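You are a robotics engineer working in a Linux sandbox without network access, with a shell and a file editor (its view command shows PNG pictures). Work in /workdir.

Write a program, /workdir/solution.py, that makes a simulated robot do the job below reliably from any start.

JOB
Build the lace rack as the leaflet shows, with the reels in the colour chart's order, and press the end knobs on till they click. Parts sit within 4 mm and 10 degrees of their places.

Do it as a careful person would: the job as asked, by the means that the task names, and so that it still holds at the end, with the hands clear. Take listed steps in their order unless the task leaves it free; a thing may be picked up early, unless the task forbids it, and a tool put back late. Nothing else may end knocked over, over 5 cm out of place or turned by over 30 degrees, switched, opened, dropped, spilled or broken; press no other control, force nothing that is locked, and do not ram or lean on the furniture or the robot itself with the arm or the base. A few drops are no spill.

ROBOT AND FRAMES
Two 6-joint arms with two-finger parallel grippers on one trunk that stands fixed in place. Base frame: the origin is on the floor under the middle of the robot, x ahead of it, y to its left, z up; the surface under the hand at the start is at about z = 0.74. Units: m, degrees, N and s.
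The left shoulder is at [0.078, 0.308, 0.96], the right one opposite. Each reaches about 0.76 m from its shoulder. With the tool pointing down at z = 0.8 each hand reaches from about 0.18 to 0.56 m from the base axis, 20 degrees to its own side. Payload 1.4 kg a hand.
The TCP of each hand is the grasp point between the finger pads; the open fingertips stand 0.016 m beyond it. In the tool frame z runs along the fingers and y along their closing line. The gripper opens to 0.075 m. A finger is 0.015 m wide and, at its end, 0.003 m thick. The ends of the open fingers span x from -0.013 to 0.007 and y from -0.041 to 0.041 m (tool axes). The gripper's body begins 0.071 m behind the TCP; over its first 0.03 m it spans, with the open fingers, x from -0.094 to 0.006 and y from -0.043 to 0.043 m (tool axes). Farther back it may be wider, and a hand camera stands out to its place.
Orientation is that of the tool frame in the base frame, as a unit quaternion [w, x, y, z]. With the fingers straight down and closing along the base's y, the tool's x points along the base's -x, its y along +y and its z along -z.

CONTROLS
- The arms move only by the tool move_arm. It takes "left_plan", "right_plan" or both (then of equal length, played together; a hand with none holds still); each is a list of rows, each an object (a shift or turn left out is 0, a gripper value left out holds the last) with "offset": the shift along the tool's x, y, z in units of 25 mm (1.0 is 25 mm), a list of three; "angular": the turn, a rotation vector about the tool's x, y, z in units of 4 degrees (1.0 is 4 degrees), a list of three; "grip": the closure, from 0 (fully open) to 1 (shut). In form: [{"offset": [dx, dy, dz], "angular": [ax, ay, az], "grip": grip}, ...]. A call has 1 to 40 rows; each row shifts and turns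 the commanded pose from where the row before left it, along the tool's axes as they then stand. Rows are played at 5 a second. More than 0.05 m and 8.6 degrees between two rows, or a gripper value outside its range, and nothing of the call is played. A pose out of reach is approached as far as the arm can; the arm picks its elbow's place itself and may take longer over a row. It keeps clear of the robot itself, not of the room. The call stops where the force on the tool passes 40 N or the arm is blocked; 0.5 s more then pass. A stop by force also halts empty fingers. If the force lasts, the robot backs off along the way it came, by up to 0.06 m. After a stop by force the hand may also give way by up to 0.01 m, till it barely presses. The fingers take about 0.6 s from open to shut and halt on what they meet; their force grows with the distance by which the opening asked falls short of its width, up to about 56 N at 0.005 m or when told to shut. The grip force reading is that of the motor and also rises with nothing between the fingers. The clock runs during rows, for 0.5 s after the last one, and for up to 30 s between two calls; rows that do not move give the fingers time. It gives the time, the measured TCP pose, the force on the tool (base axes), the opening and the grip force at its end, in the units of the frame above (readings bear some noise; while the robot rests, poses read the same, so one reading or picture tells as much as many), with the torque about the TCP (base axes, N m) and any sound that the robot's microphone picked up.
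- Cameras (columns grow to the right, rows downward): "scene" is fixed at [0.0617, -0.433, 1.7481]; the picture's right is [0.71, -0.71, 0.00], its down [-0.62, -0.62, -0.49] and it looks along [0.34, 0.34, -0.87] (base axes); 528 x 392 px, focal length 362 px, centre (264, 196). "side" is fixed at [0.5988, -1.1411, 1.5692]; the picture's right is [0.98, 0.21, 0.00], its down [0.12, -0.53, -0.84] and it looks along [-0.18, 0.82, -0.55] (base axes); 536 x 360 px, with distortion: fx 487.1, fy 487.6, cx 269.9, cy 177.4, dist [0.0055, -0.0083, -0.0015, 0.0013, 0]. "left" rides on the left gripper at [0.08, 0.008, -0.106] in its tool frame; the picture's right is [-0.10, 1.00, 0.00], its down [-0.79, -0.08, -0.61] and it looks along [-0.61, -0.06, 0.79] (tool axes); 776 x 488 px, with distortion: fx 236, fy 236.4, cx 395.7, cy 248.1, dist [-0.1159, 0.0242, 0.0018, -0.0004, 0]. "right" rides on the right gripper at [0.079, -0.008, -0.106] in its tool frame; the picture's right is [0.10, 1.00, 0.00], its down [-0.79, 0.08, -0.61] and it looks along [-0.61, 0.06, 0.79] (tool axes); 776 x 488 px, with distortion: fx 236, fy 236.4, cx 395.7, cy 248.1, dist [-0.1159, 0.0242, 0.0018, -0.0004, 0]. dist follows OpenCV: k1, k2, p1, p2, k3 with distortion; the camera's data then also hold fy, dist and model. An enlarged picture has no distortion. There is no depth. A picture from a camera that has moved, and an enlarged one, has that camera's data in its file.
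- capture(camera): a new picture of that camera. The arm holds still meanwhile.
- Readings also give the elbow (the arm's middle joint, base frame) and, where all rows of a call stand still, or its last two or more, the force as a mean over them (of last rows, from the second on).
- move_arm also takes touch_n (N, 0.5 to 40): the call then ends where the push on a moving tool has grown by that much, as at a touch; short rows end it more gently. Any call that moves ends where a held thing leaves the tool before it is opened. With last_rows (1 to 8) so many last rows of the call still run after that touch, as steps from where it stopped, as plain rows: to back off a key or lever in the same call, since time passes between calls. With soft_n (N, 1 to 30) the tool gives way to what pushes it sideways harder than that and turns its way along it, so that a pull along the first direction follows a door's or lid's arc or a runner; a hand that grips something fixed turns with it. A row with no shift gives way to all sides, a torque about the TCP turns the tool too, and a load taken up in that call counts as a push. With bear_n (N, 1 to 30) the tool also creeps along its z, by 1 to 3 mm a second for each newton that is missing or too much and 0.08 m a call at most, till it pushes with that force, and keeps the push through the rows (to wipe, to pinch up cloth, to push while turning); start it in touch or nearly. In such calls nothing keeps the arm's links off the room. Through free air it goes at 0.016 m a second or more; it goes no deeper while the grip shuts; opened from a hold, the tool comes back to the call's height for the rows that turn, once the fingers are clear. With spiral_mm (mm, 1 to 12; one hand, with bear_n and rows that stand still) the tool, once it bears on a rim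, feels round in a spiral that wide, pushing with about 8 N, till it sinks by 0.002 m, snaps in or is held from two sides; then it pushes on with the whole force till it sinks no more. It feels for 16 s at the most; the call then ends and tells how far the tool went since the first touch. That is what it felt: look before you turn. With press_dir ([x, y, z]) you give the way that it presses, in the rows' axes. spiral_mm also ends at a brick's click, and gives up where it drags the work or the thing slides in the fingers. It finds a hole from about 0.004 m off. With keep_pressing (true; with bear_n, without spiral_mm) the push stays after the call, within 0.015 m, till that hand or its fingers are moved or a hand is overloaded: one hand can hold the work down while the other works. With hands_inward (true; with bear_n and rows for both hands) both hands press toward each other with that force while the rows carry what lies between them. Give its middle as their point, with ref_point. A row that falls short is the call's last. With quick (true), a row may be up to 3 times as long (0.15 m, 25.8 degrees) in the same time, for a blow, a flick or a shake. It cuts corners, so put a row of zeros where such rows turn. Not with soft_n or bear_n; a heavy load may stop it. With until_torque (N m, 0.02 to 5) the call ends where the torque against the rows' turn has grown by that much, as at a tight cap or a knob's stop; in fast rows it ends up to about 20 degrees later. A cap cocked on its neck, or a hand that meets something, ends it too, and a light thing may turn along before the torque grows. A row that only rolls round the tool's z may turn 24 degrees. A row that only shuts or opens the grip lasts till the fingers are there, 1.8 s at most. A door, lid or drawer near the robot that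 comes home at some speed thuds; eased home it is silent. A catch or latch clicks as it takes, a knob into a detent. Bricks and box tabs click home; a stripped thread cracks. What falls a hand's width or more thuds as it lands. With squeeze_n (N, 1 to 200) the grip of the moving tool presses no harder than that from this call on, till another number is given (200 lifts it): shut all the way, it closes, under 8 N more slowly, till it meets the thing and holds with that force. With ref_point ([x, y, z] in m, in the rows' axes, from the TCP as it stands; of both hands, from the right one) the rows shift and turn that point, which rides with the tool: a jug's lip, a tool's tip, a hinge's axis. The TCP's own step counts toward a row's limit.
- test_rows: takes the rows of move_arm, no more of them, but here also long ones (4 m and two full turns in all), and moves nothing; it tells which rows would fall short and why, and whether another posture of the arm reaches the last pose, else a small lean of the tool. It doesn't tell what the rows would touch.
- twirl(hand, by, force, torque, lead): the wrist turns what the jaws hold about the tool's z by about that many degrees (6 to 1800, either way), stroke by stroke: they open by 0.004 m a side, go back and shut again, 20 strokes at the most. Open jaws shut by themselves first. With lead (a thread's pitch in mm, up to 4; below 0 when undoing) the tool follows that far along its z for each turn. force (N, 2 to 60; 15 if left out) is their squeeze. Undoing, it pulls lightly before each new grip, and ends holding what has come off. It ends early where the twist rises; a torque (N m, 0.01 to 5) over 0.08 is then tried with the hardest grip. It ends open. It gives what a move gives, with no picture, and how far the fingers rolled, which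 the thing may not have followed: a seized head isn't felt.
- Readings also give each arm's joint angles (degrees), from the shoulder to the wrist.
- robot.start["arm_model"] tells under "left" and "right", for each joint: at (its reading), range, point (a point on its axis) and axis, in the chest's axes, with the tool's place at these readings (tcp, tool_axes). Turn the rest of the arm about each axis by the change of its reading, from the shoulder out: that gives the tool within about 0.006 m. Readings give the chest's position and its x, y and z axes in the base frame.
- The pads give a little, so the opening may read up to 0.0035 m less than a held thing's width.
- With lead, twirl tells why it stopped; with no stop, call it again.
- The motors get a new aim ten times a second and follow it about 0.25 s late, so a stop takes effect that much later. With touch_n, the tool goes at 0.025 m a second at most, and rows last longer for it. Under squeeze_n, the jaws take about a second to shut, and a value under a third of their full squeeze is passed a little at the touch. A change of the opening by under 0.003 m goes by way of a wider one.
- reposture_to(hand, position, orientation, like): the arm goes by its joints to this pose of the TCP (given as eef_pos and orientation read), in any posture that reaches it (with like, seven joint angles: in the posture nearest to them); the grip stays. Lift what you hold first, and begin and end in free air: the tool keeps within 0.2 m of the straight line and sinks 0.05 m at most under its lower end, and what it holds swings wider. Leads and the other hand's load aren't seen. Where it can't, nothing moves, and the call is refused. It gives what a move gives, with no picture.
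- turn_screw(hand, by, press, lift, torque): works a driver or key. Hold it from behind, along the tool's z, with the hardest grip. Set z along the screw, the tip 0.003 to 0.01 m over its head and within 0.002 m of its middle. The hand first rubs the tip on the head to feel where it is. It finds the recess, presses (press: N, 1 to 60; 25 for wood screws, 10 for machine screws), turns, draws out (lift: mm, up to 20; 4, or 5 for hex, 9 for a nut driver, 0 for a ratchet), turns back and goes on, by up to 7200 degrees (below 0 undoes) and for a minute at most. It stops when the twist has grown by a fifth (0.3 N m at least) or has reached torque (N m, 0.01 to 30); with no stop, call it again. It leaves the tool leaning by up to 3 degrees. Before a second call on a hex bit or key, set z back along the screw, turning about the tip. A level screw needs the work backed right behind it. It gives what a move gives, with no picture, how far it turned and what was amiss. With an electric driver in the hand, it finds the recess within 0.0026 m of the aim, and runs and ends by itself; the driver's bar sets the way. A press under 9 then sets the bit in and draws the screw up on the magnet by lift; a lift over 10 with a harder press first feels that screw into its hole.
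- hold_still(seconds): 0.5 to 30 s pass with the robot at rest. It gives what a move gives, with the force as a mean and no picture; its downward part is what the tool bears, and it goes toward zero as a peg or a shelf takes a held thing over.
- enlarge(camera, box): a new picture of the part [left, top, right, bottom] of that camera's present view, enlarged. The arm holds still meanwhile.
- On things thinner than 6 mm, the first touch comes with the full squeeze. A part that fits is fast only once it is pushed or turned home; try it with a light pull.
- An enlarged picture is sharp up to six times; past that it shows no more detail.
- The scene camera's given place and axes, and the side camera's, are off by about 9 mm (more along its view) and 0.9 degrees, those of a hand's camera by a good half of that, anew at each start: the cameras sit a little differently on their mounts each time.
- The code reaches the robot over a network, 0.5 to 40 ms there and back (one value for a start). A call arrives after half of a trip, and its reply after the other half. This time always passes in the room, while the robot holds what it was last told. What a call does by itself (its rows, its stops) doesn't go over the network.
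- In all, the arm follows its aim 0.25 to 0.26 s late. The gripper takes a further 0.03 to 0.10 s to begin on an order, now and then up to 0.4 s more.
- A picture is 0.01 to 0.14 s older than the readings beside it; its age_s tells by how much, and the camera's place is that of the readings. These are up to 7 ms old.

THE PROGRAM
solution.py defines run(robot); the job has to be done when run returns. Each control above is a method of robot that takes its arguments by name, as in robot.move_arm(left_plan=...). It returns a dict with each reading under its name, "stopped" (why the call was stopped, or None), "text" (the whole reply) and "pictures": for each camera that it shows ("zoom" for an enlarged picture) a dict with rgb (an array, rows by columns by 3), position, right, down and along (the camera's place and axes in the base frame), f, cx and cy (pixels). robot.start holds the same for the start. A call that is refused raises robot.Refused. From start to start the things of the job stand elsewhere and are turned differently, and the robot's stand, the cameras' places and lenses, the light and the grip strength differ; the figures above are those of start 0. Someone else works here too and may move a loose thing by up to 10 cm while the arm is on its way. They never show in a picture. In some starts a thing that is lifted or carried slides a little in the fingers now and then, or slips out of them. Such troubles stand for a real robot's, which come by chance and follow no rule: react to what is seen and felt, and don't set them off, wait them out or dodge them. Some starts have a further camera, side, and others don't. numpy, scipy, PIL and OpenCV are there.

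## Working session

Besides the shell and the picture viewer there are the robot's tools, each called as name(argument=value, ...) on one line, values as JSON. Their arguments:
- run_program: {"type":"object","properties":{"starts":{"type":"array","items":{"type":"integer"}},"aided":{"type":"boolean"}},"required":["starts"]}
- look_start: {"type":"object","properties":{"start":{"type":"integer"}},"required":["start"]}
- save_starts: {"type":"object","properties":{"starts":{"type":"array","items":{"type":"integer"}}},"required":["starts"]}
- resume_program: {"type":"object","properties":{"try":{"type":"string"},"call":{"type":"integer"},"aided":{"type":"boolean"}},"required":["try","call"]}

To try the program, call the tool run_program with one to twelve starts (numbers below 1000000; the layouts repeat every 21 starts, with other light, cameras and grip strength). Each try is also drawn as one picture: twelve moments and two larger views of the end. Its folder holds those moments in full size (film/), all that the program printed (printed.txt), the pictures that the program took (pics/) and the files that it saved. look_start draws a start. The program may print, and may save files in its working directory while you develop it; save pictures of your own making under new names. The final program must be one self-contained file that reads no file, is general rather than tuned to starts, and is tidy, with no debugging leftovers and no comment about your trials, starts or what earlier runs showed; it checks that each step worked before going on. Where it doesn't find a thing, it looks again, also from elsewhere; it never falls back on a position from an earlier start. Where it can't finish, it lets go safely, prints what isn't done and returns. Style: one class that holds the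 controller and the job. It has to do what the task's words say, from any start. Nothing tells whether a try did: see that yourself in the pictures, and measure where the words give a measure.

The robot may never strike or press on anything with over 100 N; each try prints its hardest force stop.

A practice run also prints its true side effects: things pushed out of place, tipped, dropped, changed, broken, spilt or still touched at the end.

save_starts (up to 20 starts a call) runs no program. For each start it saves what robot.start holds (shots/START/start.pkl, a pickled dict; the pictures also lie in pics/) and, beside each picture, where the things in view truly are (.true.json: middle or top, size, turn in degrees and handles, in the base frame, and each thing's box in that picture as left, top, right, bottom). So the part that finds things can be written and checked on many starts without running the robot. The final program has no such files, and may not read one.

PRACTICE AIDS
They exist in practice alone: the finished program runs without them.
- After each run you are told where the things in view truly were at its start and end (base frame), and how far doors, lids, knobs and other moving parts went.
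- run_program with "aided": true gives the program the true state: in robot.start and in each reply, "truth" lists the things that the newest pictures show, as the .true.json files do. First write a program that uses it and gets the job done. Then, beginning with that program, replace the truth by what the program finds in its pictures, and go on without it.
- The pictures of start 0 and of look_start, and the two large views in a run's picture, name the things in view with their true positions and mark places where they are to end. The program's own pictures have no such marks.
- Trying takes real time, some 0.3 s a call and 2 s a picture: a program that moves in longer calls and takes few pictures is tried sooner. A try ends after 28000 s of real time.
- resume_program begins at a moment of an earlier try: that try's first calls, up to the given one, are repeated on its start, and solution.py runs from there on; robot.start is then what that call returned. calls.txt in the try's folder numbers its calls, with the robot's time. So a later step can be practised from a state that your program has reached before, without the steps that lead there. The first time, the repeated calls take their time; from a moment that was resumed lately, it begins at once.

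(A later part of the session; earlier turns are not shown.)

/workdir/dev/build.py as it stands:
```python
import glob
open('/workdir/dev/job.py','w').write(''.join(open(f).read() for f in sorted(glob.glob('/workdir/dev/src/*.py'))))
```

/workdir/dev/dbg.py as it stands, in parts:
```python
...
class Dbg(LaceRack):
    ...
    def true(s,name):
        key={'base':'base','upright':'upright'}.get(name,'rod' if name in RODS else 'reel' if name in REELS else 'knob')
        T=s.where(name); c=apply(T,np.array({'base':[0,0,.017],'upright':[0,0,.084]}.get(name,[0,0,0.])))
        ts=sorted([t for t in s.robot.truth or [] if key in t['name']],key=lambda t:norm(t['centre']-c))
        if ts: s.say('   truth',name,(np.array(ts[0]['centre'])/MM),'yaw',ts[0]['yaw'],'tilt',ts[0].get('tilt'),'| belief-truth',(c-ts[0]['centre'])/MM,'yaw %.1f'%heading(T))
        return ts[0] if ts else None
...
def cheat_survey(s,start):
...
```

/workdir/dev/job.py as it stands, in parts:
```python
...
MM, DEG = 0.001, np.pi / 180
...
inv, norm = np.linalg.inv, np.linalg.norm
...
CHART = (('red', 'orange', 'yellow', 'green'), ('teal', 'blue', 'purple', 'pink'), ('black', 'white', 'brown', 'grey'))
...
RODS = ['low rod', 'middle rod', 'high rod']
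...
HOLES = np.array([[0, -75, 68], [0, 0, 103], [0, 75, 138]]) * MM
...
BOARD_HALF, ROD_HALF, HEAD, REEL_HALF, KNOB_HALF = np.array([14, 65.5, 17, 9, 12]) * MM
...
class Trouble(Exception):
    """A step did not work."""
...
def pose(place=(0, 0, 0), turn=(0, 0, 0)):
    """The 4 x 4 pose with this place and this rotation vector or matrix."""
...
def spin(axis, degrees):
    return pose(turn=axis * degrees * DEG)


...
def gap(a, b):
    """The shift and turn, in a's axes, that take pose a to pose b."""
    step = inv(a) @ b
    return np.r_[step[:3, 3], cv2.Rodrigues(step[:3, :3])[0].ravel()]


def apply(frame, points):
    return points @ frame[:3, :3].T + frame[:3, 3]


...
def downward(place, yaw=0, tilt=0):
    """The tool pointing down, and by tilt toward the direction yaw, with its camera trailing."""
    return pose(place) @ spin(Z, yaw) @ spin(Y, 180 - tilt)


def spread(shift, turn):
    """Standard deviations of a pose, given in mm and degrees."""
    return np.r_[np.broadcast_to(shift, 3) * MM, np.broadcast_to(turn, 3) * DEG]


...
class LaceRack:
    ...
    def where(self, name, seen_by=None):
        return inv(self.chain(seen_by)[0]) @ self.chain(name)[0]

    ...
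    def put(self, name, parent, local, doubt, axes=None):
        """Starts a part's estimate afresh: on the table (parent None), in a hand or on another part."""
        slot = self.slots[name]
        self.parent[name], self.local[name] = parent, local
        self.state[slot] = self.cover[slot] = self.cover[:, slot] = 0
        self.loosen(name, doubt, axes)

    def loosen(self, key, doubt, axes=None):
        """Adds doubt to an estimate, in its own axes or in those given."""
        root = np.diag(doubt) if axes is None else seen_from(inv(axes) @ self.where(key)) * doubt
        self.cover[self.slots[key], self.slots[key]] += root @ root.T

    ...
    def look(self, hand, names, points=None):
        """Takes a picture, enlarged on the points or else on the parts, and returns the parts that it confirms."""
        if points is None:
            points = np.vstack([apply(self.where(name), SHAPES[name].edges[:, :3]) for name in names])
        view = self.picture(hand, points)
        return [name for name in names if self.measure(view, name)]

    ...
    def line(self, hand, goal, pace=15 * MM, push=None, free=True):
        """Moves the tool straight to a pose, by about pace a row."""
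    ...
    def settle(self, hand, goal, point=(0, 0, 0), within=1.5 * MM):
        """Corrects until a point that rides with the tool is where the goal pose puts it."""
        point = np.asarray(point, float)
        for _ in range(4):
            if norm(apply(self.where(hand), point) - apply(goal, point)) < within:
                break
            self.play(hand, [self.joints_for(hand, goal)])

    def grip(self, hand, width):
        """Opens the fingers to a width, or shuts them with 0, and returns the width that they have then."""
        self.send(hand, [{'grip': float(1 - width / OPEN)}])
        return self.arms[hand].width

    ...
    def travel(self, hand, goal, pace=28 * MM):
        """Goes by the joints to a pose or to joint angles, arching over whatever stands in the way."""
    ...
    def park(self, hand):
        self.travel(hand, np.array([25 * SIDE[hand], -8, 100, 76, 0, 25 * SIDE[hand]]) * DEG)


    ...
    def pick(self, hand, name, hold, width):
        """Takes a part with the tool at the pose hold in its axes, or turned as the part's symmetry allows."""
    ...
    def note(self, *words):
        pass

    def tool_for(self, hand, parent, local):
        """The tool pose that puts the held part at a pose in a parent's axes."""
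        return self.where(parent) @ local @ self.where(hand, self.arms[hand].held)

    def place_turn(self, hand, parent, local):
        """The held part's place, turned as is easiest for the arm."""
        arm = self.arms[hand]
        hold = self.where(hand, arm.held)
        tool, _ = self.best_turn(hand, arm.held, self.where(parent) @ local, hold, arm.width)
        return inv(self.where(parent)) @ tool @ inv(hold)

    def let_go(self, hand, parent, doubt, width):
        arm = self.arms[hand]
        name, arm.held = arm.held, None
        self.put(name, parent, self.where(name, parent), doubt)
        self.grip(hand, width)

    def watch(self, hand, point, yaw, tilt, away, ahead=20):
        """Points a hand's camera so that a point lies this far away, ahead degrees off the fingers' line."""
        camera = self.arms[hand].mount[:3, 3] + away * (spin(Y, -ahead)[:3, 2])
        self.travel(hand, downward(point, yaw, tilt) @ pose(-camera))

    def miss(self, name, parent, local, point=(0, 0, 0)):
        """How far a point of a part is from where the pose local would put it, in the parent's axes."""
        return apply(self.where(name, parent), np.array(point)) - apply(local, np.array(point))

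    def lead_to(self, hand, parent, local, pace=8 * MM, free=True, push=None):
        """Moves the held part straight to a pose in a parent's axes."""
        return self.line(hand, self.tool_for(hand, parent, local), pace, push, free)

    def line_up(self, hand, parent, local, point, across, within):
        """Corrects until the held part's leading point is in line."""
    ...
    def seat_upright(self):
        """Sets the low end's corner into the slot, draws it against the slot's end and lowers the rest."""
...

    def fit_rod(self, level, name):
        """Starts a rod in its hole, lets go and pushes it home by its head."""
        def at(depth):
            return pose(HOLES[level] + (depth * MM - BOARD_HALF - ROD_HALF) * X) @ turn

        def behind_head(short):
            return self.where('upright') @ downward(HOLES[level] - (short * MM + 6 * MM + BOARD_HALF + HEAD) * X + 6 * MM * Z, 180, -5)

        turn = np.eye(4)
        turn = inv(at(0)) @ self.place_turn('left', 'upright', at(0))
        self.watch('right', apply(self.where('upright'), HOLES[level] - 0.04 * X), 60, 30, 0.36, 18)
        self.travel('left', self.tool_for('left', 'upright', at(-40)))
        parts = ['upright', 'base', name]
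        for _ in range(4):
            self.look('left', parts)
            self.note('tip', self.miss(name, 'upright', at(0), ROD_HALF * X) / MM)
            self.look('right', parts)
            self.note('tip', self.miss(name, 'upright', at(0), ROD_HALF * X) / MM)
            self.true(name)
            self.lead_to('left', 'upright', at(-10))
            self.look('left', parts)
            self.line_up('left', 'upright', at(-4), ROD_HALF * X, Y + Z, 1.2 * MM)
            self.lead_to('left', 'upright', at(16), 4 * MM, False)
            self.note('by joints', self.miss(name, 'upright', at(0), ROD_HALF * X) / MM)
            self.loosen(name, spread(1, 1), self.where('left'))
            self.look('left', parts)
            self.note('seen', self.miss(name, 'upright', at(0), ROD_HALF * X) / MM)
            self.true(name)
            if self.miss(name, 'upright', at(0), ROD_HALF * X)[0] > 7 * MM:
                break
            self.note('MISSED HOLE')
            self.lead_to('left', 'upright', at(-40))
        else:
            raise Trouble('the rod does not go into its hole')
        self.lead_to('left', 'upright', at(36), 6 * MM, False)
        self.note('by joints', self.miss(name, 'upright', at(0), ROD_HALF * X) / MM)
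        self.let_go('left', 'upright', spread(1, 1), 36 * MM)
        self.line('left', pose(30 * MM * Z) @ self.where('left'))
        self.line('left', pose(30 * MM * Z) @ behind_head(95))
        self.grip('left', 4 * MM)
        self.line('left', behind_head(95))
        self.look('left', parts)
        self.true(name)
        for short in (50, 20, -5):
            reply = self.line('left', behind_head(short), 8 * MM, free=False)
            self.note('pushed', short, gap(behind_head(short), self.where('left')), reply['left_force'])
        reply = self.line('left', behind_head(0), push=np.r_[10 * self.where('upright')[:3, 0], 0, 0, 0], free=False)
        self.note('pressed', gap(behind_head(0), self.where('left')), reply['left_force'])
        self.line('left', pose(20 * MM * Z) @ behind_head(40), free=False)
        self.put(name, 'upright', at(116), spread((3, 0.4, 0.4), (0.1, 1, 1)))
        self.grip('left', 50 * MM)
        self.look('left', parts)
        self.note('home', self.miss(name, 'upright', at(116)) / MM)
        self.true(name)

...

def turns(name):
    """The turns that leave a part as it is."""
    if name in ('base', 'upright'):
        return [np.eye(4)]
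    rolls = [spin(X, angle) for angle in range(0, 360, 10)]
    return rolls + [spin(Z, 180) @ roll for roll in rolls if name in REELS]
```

View /workdir/start0/pics/000_scene.png

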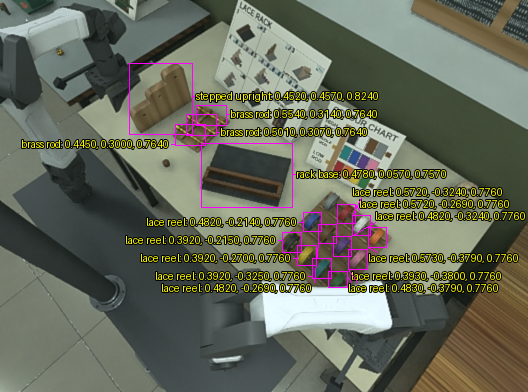

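```bash
cd /workdir; python3 - <<'E'
import re
p='dev/src/50_job.py'; s=open(p).read()
a=s.index("    def fit_rod(self"); b=s.index("def turns(name)")
new='''    def fit_rod(self, level, name):
        """Starts a rod in its hole, takes it again by its head and pushes it home."""
        def at(depth):
            return pose(HOLES[level] + (depth * MM - BOARD_HALF - ROD_HALF) * X) @ turn

        def on_head():
            return self.where('upright') @ downward(apply(self.where(name, 'upright'), -58 * MM * X) + 6 * MM * Z, 180, -4)

        turn = np.eye(4)
        turn = inv(at(0)) @ self.place_turn('left', 'upright', at(0))
        self.watch('right', apply(self.where('upright'), HOLES[level] - 0.02 * X), 60, 30, 0.36, 18)
        self.travel('left', self.tool_for('left', 'upright', at(-40)))
        parts = ['upright', 'base', name]
        for _ in range(4):
            self.look('left', parts)
            self.note('tip', self.miss(name, 'upright', at(0), ROD_HALF * X) / MM)
            self.lead_to('left', 'upright', at(-10))
            self.look('right', ['upright', name])
            self.note('tip', self.miss(name, 'upright', at(0), ROD_HALF * X) / MM)
            self.look('left', parts)
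            self.note('tip', self.miss(name, 'upright', at(0), ROD_HALF * X) / MM)
            self.true(name)
            self.line_up('left', 'upright', at(-4), ROD_HALF * X, Y + Z, 1.2 * MM)
            self.lead_to('left', 'upright', at(16), 4 * MM, False)
            self.note('by joints', self.miss(name, 'upright', at(0), ROD_HALF * X) / MM)
            self.loosen(name, spread(1, 1), self.where('left'))
            self.look('left', parts)
            self.note('seen', self.miss(name, 'upright', at(0), ROD_HALF * X) / MM)
            if self.miss(name, 'upright', at(0), ROD_HALF * X)[0] > 7 * MM:
                break
            self.note('MISSED HOLE')
            self.lead_to('left', 'upright', at(-40))
        else:
            raise Trouble('the rod does not go into its hole')
        self.lead_to('left', 'upright', at(38), 6 * MM, False)
        self.note('by joints', self.miss(name, 'upright', at(0), ROD_HALF * X) / MM)
        depth = self.miss(name, 'upright', at(0))[0]
        self.let_go('left', 'upright', spread(1, 1), 40 * MM)
        sagging = pose(HOLES[level]) @ spin(Y, -2) @ pose((depth - BOARD_HALF - ROD_HALF) * X)
        self.put(name, 'upright', sagging, spread((3, 0.4, 0.4), (0.1, 1.5, 1.5)), self.where('upright') @ pose(HOLES[level]))
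        self.line('left', on_head())
        self.look('left', parts)
        self.note('sagging', gap(sagging, self.where(name, 'upright')))
        self.true(name)
        self.settle('left', on_head())
        self.note('head', gap(on_head(), self.where('left')), self.grip('left', 0))
        self.arms['left'].held, turn = name, np.eye(4)
        self.put(name, 'left', self.where(name, 'left'), spread(1, 1))
        for depth in (42, 80, 112):
            reply = self.lead_to('left', 'upright', at(depth), 8 * MM, False)
            self.note('pushed', depth, gap(at(depth), self.where(name, 'upright')), reply['left_force'])
        along = np.r_[self.where('upright')[:3, 0], 0, 0, 0]
        reply = self.lead_to('left', 'upright', at(114), push=8 * along, free=False)
        self.note('pressed', gap(at(114), self.where(name, 'upright')), reply['left_force'])
        self.look('right', ['upright'])
        self.true(name)
        if level == 0:
            reply = self.lead_to('left', 'upright', at(114), push=-4 * along, free=False)
            self.note('pulled', gap(at(114), self.where(name, 'upright')), reply['left_force'])
            self.look('right', ['upright'])
            self.true(name)
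            reply = self.lead_to('left', 'upright', at(114), push=8 * along, free=False)
        self.line('left', self.where('left'), free=False)
        self.let_go('left', 'upright', spread(1, 1), 40 * MM)
        self.put(name, 'upright', at(114), spread((3, 0.4, 0.4), (0.1, 1, 1)), self.where('upright') @ pose(HOLES[level]))
        self.line('left', self.where('upright') @ pose((-20 * MM, 0, 40 * MM)) @ self.where('left', 'upright'))
        self.look('right', ['upright', name])
        self.note('home', gap(at(114), self.where(name, 'upright')))
        self.true(name)
        self.true('upright')

    def thread_reel(self, level, name):
        """Threads a reel on a rod, as far as the fingers allow."""
        def at(depth):
            return pose((ROD_HALF + REEL_HALF - depth * MM) * X) @ turn

        rod, turn, count = RODS[level], np.eye(4), CHART[level].index(name)
        turn = inv(at(20)) @ self.place_turn('right', rod, at(20))
        self.travel('right', self.tool_for('right', rod, at(-25)))
        parts = ['upright', 'base', rod, name]
        for _ in range(4):
            self.look('right', parts)
            self.note('bore', self.miss(name, rod, at(0)) / MM)
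            self.lead_to('right', rod, at(-10))
            self.look('right', [rod, name])
            self.note('bore', self.miss(name, rod, at(0)) / MM)
            self.true(name)
            self.line_up('right', rod, at(-4), (0, 0, 0), Y + Z, 1.5 * MM)
            self.lead_to('right', rod, at(16), 5 * MM, False)
            self.note('by joints', self.miss(name, rod, at(0)) / MM)
            self.loosen(name, spread(1, 1), self.where('right'))
            self.loosen(rod, spread((4, 0, 0), 0))
            self.look('right', ['upright', rod, name])
            self.note('seen', self.miss(name, rod, at(0)) / MM)
            self.true(rod)
            if self.miss(name, rod, at(0))[0] < -8 * MM:
                break
            self.note('MISSED ROD')
            self.lead_to('right', rod, at(-25))
        else:
            raise Trouble('the reel does not go on its rod')
        depth = 86 - 18 * count - 9
        reply = self.lead_to('right', rod, at(depth), 8 * MM, False)
        self.note('by joints', self.miss(name, rod, at(depth)) / MM, reply['right_force'])
        self.let_go('right', rod, spread(2, 3), 25 * MM)
        self.line('right', self.where('right') @ pose(-30 * MM * Z))
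        for reel in CHART[level][:count]:
            self.put(reel, rod, pose((ROD_HALF + REEL_HALF - (86 - 18 * CHART[level].index(reel)) * MM, 0, -2.8 * MM)), spread((3, 1, 1), 3))
        self.look('right', ['upright', rod] + list(CHART[level][:count + 1]))
        for reel in CHART[level][:count + 1]:
            self.note('  on rod', reel, self.where(reel, 'upright')[:3, 3] / MM)
            self.true(reel)
        self.true(rod)


'''
open(p,'w').write(s[:a]+new+s[b:])
E
python3 dev/build.py; cat > solution.py <<'E'
import sys; sys.path.insert(0,'/workdir/dev')
from dbg import *
def run(robot):
    s=Dbg(robot); cheat_survey(s,3)
    s.pick('left','upright',downward(np.array([0,10,121])*MM,90,15),0.028); s.look('left',['upright']); s.seat_upright(); s.true('upright')
    for i in(0,1):
        s.pick('left',RODS[i],downward(np.array([13,0,9])*MM,180,-20),0.004); s.look('left',[RODS[i]]); s.fit_rod(i,RODS[i])
    s.park('left')
    for n in CHART[0]:
        s.pick('right',n,downward(np.array([0,0,26])*MM,90,0)@pose(3*MM*X),0.017); s.look('right',[n]); s.true(n); s.thread_reel(0,n)
E
cp dev/job.py dev/job_prev.py; (cd dev; nohup python3 f2.py 014 1,4,7,9,10,12,19 v > /tmp/f2.log 2>&1 &)
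```

```text
(no output)
```

run_program(starts=[3,24,45], aided=true)

```text
start 3: the program crashed; ended at 238 s after 195 calls; force stops 0; side effects: lr green is still touched; lr yellow is still touched; picture: runs/019_start3/film.png
truly, at the start (base frame, m): rack base middle [0.43, 0.093, 0.757], turned -91.0 degrees; stepped upright middle [0.413, 0.52, 0.824], turned -96.0 degrees; brass rod middle [0.372, 0.302, 0.764], turned -15.0 degrees; lace reel middle [0.502, -0.168, 0.776], turned 0.0 degrees; lace reel middle [0.523, -0.276, 0.776], turned 0.0 degrees; lace reel middle [0.325, -0.201, 0.776], turned 0.0 degrees; lace reel middle [0.346, -0.309, 0.776], turned 0.0 degrees; brass rod middle [0.427, 0.288, 0.764], turned 166.0 degrees; lace reel middle [0.336, -0.255, 0.776], turned 0.0 degrees; lace reel middle [0.404, -0.131, 0.776], turned 0.0 degrees; lace reel middle [0.424, -0.239, 0.776], turned 0.0 degrees; lace reel middle [0.434, -0.293, 0.776], turned 0.0 degrees; brass rod middle [0.479, 0.274, 0.764], turned -15.0 degrees; lace reel middle [0.315, -0.147, 0.776], turned 0.0 degrees; lace reel middle [0.513, -0.222, 0.776], turned 0.0 degrees; lace reel middle [0.414, -0.185, 0.776], turned 0.0 degrees
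truly, at the end (base frame, m): rack base middle [0.43, 0.093, 0.757], turned -91.0 degrees; stepped upright middle [0.43, 0.141, 0.836], turned -91.0 degrees; brass rod middle [0.355, 0.11, 0.819], turned 9.0 degrees; lace reel middle [0.355, 0.119, 0.818], turned 0.0 degrees; lace reel middle [0.355, 0.101, 0.817], turned 3.0 degrees; lace reel middle [0.355, 0.075, 0.816], turned 6.0 degrees; lace reel middle [0.356, 0.051, 0.817], turned 176.0 degrees; brass rod middle [0.43, 0.108, 0.854], turned 179.0 degrees; lace reel middle [0.336, -0.255, 0.776], turned -74.0 degrees; lace reel middle [0.404, -0.131, 0.776], turned -74.0 degrees; lace reel middle [0.424, -0.239, 0.776], turned -74.0 degrees; lace reel middle [0.434, -0.293, 0.776], turned -74.0 degrees; brass rod middle [0.478, 0.275, 0.764], turned -15.0 degrees; lace reel middle [0.315, -0.147, 0.776], turned -74.0 degrees; lace reel middle [0.513, -0.222, 0.776], turned -74.0 degrees; lace reel middle [0.414, -0.185, 0.776], turned -74.0 degrees
Traceback (most recent call last):
  File "solution.py", line 10, in run
    s.pick('right',n,downward(np.array([0,0,26])*MM,90,0)@pose(3*MM*X),0.017); s.look('right',[n]); s.true(n); s.thread_reel(0,n)
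                                                                                                               ~~~~~~~~~~~~~^^^^^
  File "/workdir/dev/job.py", line 1172, in thread_reel
    reply = self.lead_to('right', rod, at(depth), 8 * MM, False)
  File "/workdir/dev/job.py", line 1026, in lead_to
    return self.line(hand, self.tool_for(hand, parent, local), pace, push, free)
           ~~~~~~~~~^^^^^^^^^^^^^^^^^^^^^^^^^^^^^^^^^^^^^^^^^^^^^^^^^^^^^^^^^^^^
  File "/workdir/dev/job.py", line 775, in line
    raise Trouble('the %s hand cannot reach' % hand)
job.Trouble: the right hand cannot reach

start 24: the program crashed; ended at 238 s after 193 calls; force stops 0; side effects: lr green is still touched; picture: runs/019_start24/film.png
truly, at the start (base frame, m): rack base middle [0.43, 0.093, 0.757], turned -91.0 degrees; stepped upright middle [0.413, 0.52, 0.824], turned -96.0 degrees; brass rod middle [0.372, 0.302, 0.764], turned -15.0 degrees; lace reel middle [0.502, -0.168, 0.776], turned 0.0 degrees; lace reel middle [0.523, -0.276, 0.776], turned 0.0 degrees; lace reel middle [0.325, -0.201, 0.776], turned 0.0 degrees; lace reel middle [0.346, -0.309, 0.776], turned 0.0 degrees; brass rod middle [0.427, 0.288, 0.764], turned 166.0 degrees; lace reel middle [0.336, -0.255, 0.776], turned 0.0 degrees; lace reel middle [0.404, -0.131, 0.776], turned 0.0 degrees; lace reel middle [0.424, -0.239, 0.776], turned 0.0 degrees; lace reel middle [0.434, -0.293, 0.776], turned 0.0 degrees; brass rod middle [0.479, 0.274, 0.764], turned -15.0 degrees; lace reel middle [0.315, -0.147, 0.776], turned 0.0 degrees; lace reel middle [0.513, -0.222, 0.776], turned 0.0 degrees; lace reel middle [0.414, -0.185, 0.776], turned 0.0 degrees
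truly, at the end (base frame, m): rack base middle [0.43, 0.093, 0.757], turned -91.0 degrees; stepped upright middle [0.43, 0.14, 0.836], turned -91.0 degrees; brass rod middle [0.357, 0.185, 0.818], turned -12.0 degrees; lace reel middle [0.368, 0.105, 0.781], turned 179.0 degrees; lace reel middle [0.338, 0.034, 0.761], turned 62.0 degrees; lace reel middle [0.354, 0.074, 0.781], turned 0.0 degrees; lace reel middle [0.361, 0.017, 0.862], turned 0.0 degrees; brass rod middle [0.429, 0.107, 0.854], turned 180.0 degrees; lace reel middle [0.336, -0.255, 0.776], turned -74.0 degrees; lace reel middle [0.404, -0.131, 0.776], turned -74.0 degrees; lace reel middle [0.424, -0.239, 0.776], turned -74.0 degrees; lace reel middle [0.434, -0.293, 0.776], turned -74.0 degrees; brass rod middle [0.479, 0.275, 0.764], turned -14.0 degrees; lace reel middle [0.315, -0.147, 0.776], turned -74.0 degrees; lace reel middle [0.513, -0.222, 0.776], turned -74.0 degrees; lace reel middle [0.414, -0.185, 0.776], turned -74.0 degrees
Traceback (most recent call last):
  File "solution.py", line 10, in run
    s.pick('right',n,downward(np.array([0,0,26])*MM,90,0)@pose(3*MM*X),0.017); s.look('right',[n]); s.true(n); s.thread_reel(0,n)
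                                                                                                               ~~~~~~~~~~~~~^^^^^
  File "/workdir/dev/job.py", line 1153, in thread_reel
    self.lead_to('right', rod, at(-10))
    ~~~~~~~~~~~~^^^^^^^^^^^^^^^^^^^^^^^
  File "/workdir/dev/job.py", line 1026, in lead_to
    return self.line(hand, self.tool_for(hand, parent, local), pace, push, free)
           ~~~~~~~~~^^^^^^^^^^^^^^^^^^^^^^^^^^^^^^^^^^^^^^^^^^^^^^^^^^^^^^^^^^^^
  File "/workdir/dev/job.py", line 775, in line
    raise Trouble('the %s hand cannot reach' % hand)
job.Trouble: the right hand cannot reach

start 45: the program crashed; ended at 234 s after 201 calls; force stops 0; side effects: lr yellow is still touched; picture: runs/019_start45/film.png
truly, at the start (base frame, m): rack base middle [0.43, 0.093, 0.757], turned -91.0 degrees; stepped upright middle [0.413, 0.52, 0.824], turned -96.0 degrees; brass rod middle [0.372, 0.302, 0.764], turned -15.0 degrees; lace reel middle [0.502, -0.168, 0.776], turned 0.0 degrees; lace reel middle [0.523, -0.276, 0.776], turned 0.0 degrees; lace reel middle [0.325, -0.201, 0.776], turned 0.0 degrees; lace reel middle [0.346, -0.309, 0.776], turned 0.0 degrees; brass rod middle [0.427, 0.288, 0.764], turned 166.0 degrees; lace reel middle [0.336, -0.255, 0.776], turned 0.0 degrees; lace reel middle [0.404, -0.131, 0.776], turned 0.0 degrees; lace reel middle [0.424, -0.239, 0.776], turned 0.0 degrees; lace reel middle [0.434, -0.293, 0.776], turned 0.0 degrees; brass rod middle [0.479, 0.274, 0.764], turned -15.0 degrees; lace reel middle [0.315, -0.147, 0.776], turned 0.0 degrees; lace reel middle [0.513, -0.222, 0.776], turned 0.0 degrees; lace reel middle [0.414, -0.185, 0.776], turned 0.0 degrees
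truly, at the end (base frame, m): rack base middle [0.43, 0.093, 0.757], turned -91.0 degrees; stepped upright middle [0.43, 0.141, 0.836], turned -91.0 degrees; brass rod middle [0.353, 0.111, 0.819], turned 6.0 degrees; lace reel middle [0.354, 0.119, 0.818], turned -1.0 degrees; lace reel middle [0.352, 0.09, 0.816], turned 3.0 degrees; lace reel middle [0.353, 0.015, 0.815], turned 4.0 degrees; lace reel middle [0.346, -0.309, 0.776], turned -13.0 degrees; brass rod middle [0.429, 0.108, 0.854], turned 179.0 degrees; lace reel middle [0.336, -0.255, 0.776], turned -13.0 degrees; lace reel middle [0.404, -0.131, 0.776], turned -13.0 degrees; lace reel middle [0.424, -0.239, 0.776], turned -13.0 degrees; lace reel middle [0.434, -0.293, 0.776], turned -13.0 degrees; brass rod middle [0.478, 0.275, 0.764], turned -15.0 degrees; lace reel middle [0.315, -0.147, 0.776], turned -13.0 degrees; lace reel middle [0.513, -0.222, 0.776], turned -13.0 degrees; lace reel middle [0.414, -0.185, 0.776], turned -13.0 degrees
Traceback (most recent call last):
  File "solution.py", line 10, in run
    s.pick('right',n,downward(np.array([0,0,26])*MM,90,0)@pose(3*MM*X),0.017); s.look('right',[n]); s.true(n); s.thread_reel(0,n)
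                                                                                                               ~~~~~~~~~~~~~^^^^^
  File "/workdir/dev/job.py", line 1170, in thread_reel
    raise Trouble('the reel does not go on its rod')
job.Trouble: the reel does not go on its rod
```

```bash
cd /workdir; for s in 3 24 45; do echo == $s; grep -v ' pic ' runs/019_start$s/trace.txt | cut -c1-170 | sed -n '18,52p'; done
```

```text
== 3
   84  69 by joints [37.   0.3 -0.9]
   87  72 sagging [ 1.1 -0.3 -0.9  0.  -1.1  0.1]
   87  72    truth low rod [355. 183. 818.] yaw -10.0 tilt 87 | belief-truth [ 1.  -1.5  0.4] yaw -90.5
   88  73 head [ 0.3 -0.  -0.9  0.1 -0.1 -0.1] 0.0188
   89  74 pushed 42 [ 0.4 -0.4  0.2  0.  -0.1  0. ] [-0.1, 1.4, -2.9]
   91  75 pushed 80 [-0.4 -0.4 -0.5 -0.  -0.1 -0. ] [-3.4, 1.5, 0.6]
   93  76 pushed 112 [-0.  -0.5 -0.6 -0.3 -0.2 -0. ] [-3.4, 3.1, -1.2]
   94  77 pressed [ 5.5 -0.5  2.2  0.1 -1.2 -0.4] [-2.2, 8.4, -4.2]
   94  78    truth low rod [354. 106. 821.] yaw 0.0 tilt 90 | belief-truth [ 0.8 -5.9  1.6] yaw -91.1
   95  79 pulled [-8.6  1.2 -1.5 -0.4  1.9  0.6] [1.8, -3.3, -1.8]
   95  80    truth low rod [355. 116. 819.] yaw 9.0 tilt 92 | belief-truth [ 1.6 -1.7 -0. ] yaw -90.1
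   99  85 home [-0.9  0.   0.1  0.  -0.3  0.2]
   99  85    truth low rod [355. 108. 819.] yaw 0.0 tilt 90 | belief-truth [ 0.4 -1.4  1.6] yaw -90.4
   99  85    truth upright [430. 141. 836.] yaw -91.0 tilt 0 | belief-truth [ 0.8 -1.7  0.4] yaw -90.6
  108  92 at grasp middle rod [ 0.2 -1.   0.4  0.2 -0.3  0.3] 0.0070
  113  97 tip [-41.7   1.6  -0.6]
  115  99 tip [-10.7  -0.9   3.6]
  115 100 tip [-10.7  -1.9   4.4]
  115 100    truth middle rod [429. 230. 859.] yaw -177.0 tilt 89 | belief-truth [ 1.7 -0.8 -0.9] yaw -90.9
  116 101   line up [ 0.6 -1.1  0.1]
  118 102 by joints [16.1 -0.   0.2]
  118 103 seen [16.2  0.3 -0.1]
  120 104 by joints [37.6  0.3  0. ]
  123 107 sagging [ 0.7 -0.4 -1.2  0.  -1.5  0.4]
  123 107    truth middle rod [429. 182. 853.] yaw -171.0 tilt 87 | belief-truth [ 2.1 -1.9 -0. ] yaw -90.2
  125 109 head [-0.5 -1.2  0.5  0.3 -0.  -0.3] 0.0186
  126 110 pushed 42 [-0.  -0.1  0.5 -0.  -0.1  0. ] [-0.7, 1.0, -3.7]
  128 111 pushed 80 [-1.9 -0.1 -0.2 -0.3  0.3 -0. ] [-3.7, 1.4, 0.0]
  129 112 pushed 112 [-0.5 -0.2  0.1 -0.4 -0.1 -0.1] [-5.0, 2.7, -1.5]
  130 113 pressed [ 6.8 -0.3  1.8  0.2 -1.1 -0.5] [5.6, 5.4, 0.3]
  130 114    truth middle rod [430. 104. 855.] yaw 178.0 tilt 90 | belief-truth [ 0.4 -6.3  2.1] yaw -91.1
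  134 118 home [-2.4  0.   0.1 -0.  -0.2 -0.1]
  134 118    truth middle rod [430. 109. 854.] yaw 179.0 tilt 90 | belief-truth [ 0.8 -2.1  1.5] yaw -90.7
  134 118    truth upright [430. 141. 836.] yaw -91.0 tilt 0 | belief-truth [ 1.1 -1.9  0.5] yaw -90.6
  146 126 at grasp red [-0.2  0.9 -0.9 -0.1 -0.1 -0.1] 0.0175
== 24
   85  69 by joints [34.8  1.  -0.7]
   88  72 sagging [-0.4 -0.2 -1.   0.  -1.2  0.1]
   88  72    truth low rod [355. 186. 818.] yaw -9.0 tilt 87 | belief-truth [ 1.1 -0.6  0. ] yaw -90.6
   91  76 head [-0.8  0.6 -0.2 -0.1 -0.3  0. ] 0.0186
   92  77 pushed 42 [-0.9  0.1  0.5 -0.1 -0.1  0.3] [-0.4, 1.1, -3.9]
   94  78 pushed 80 [-2.1 -0.6  0.4 -0.   0.2  0.5] [-5.9, 3.2, 0.2]
   96  79 pushed 112 [-1.1  0.5  0.4 -0.1  0.   0.6] [-2.4, 1.9, -0.8]
   96  80 pressed [ 4.9 -0.2  2.4  0.2 -1.3 -0.1] [-5.4, 9.7, -0.7]
   96  81    truth low rod [354. 106. 821.] yaw 0.0 tilt 90 | belief-truth [ 1.1 -5.1  1.8] yaw -90.8
   98  82 pulled [-6.1  0.5 -1.4 -0.   0.9  0.5] [-0.2, -2.0, 0.6]
   98  83    truth low rod [355. 112. 819.] yaw 4.0 tilt 91 | belief-truth [ 1.  0. -0.] yaw -90.2
  102  88 home [-1.1  0.2  0.3  0.  -0.4  0.3]
  102  88    truth low rod [355. 109. 819.] yaw 0.0 tilt 90 | belief-truth [ 0.6 -2.   1.7] yaw -90.4
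  102  88    truth upright [430. 141. 836.] yaw -91.0 tilt 0 | belief-truth [ 0.8 -1.6  0.4] yaw -90.7
  111  95 at grasp middle rod [ 0.6 -0.8  0.  -0.  -0.  -0.2] 0.0071
  116 100 tip [-42.1   2.1  -1.5]
  118 102 tip [-10.9  -1.5  -0.1]
  118 103 tip [-11.7  -1.8  -0.3]
  118 103    truth middle rod [429. 232. 858.] yaw -177.0 tilt 89 | belief-truth [ 1.5 -1.6 -1.5] yaw -90.8
  119 104   line up [-0.1  1.1  0.2]
  121 105 by joints [13.2  0.1 -2.7]
  121 106 seen [12.4  0.1 -2.9]
  123 107 by joints [36.3  0.4 -3. ]
  126 110 sagging [ 0.1 -0.3 -0.9  0.  -1.1  0.3]
  126 110    truth middle rod [430. 184. 853.] yaw -171.0 tilt 87 | belief-truth [ 1.2 -1.8  0.2] yaw -90.4
  128 112 head [ 0.1  0.4  0.1 -0.3  0.1  0.2] 0.0187
  129 113 pushed 42 [-0.6 -1.1  0.3 -0.   0.1  0. ] [-0.4, 1.1, -3.2]
  131 114 pushed 80 [-1.9 -0.4  0.4  0.   0.1  0.1] [-5.0, 0.7, -0.4]
  133 115 pushed 112 [-1.9 -0.2  0.7  0.1  0.   0.4] [-4.9, 3.7, -1.3]
  134 116 pressed [ 7.1 -0.2  2.1  0.1 -1.4 -0.2] [-6.7, 8.5, -1.7]
  134 117    truth middle rod [430. 104. 856.] yaw -180.0 tilt 90 | belief-truth [ 0.3 -6.3  1.4] yaw -90.9
  137 121 home [-2.3  0.2  0.2 -0.  -0.5  0.5]
  137 121    truth middle rod [430. 109. 854.] yaw -180.0 tilt 90 | belief-truth [ 0.8 -2.   1.6] yaw -90.2
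  137 121    truth upright [430. 141. 836.] yaw -91.0 tilt 0 | belief-truth [ 1.  -1.7  0.5] yaw -90.7
  150 129 at grasp red [ 0.  -1.2  0.3  0.1  0.2 -0.2] 0.0175
== 45
   86  71 sagging [-1.  -0.3 -1.   0.  -1.3  0.1]
   86  71    truth low rod [355. 185. 818.] yaw -10.0 tilt 87 | belief-truth [ 0.9 -1.  -0.1] yaw -90.6
   90  75 head [ 0.7  0.8  0.  -0.2  0.3  0.1] 0.0183
   91  76 pushed 42 [-0.1  0.2  0.6 -0.1  0.2 -0. ] [-1.6, 0.1, -5.2]
   93  77 pushed 80 [ 0.8 -0.6 -0.3  0.  -0.1  0. ] [-2.8, 1.6, -0.9]
   94  78 pushed 112 [ 0.3 -0.3 -1.  -0.1  0.1 -0.1] [-4.2, 2.4, -0.4]
   96  79 pressed [ 4.4  0.5  1.7  0.  -0.8  0. ] [2.5, 8.0, -4.9]
   96  80    truth low rod [355. 106. 820.] yaw 2.0 tilt 91 | belief-truth [ 0.7 -4.6  1.9] yaw -90.7
   96  81 pulled [-6.1 -0.5 -1.8 -0.2  1.8  0.2] [-1.6, -1.4, -1.0]
   96  82    truth low rod [354. 111. 819.] yaw 9.0 tilt 93 | belief-truth [ 0.8  1.  -0.6] yaw -90.5
  101  87 home [-0.9 -0.3  0.   0.  -0.2 -0.1]
  101  87    truth low rod [354. 109. 819.] yaw -1.0 tilt 90 | belief-truth [ 1.  -2.3  1.2] yaw -90.8
  101  87    truth upright [430. 141. 836.] yaw -91.0 tilt 0 | belief-truth [ 0.7 -1.6  0.3] yaw -90.7
  110  95 at grasp middle rod [ 0.2  1.1  1.  -0.1  0.1  0. ] 0.0069
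  115 100 tip [-41.3  -0.5  -0.8]
  117 102 tip [-9.6  1.7  0. ]
  117 103 tip [-10.2   0.8   0.3]
  117 103    truth middle rod [431. 230. 858.] yaw -176.0 tilt 89 | belief-truth [ 1.6 -1.2 -1.3] yaw -90.6
  118 104   line up [0.  1.1 0.3]
  120 105 by joints [13.4 -0.  -2.9]
  120 106 seen [12.5 -0.2 -3.1]
  122 107 by joints [35.8 -0.1 -3.1]
  125 110 sagging [-0.4 -0.1 -1.1  0.  -1.4  0. ]
  125 110    truth middle rod [430. 185. 853.] yaw -171.0 tilt 87 | belief-truth [ 1.2 -1.8 -0.1] yaw -90.7
  127 112 head [ 0.3  0.6 -0.2 -0.  -0.  -0. ] 0.0187
  128 113 pushed 42 [-0.7  0.2  0.2 -0.  -0.1  0.1] [0.3, 0.4, -3.8]
  130 114 pushed 80 [-2.2 -0.4  0.2 -0.   0.1  0.3] [-5.5, 1.5, -1.0]
  132 115 pushed 112 [-0.2  0.4  0.2 -0.1  0.   0.3] [-1.8, 1.4, -0.6]
  132 116 pressed [ 7.1 -0.4  1.7 -0.  -1.  -0.1] [-8.1, 8.1, -3.1]
  132 117    truth middle rod [429. 104. 855.] yaw 178.0 tilt 91 | belief-truth [ 0.8 -6.4  1.9] yaw -90.8
  136 121 home [-2.2 -0.2  0.1 -0.  -0.3  0.1]
  136 121    truth middle rod [429. 109. 854.] yaw 180.0 tilt 90 | belief-truth [ 1.2 -2.1  1.3] yaw -90.6
  136 121    truth upright [430. 141. 836.] yaw -91.0 tilt 0 | belief-truth [ 0.7 -1.7  0.4] yaw -90.7
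  149 129 at grasp red [-0.1  0.5 -1.4  0.2 -0.1 -0.1] 0.0177
  150 131    truth red [ 502. -170.  818.] yaw -158.0 tilt 90 | belief-truth [0.5 0.5 0.4] yaw -79.1
```

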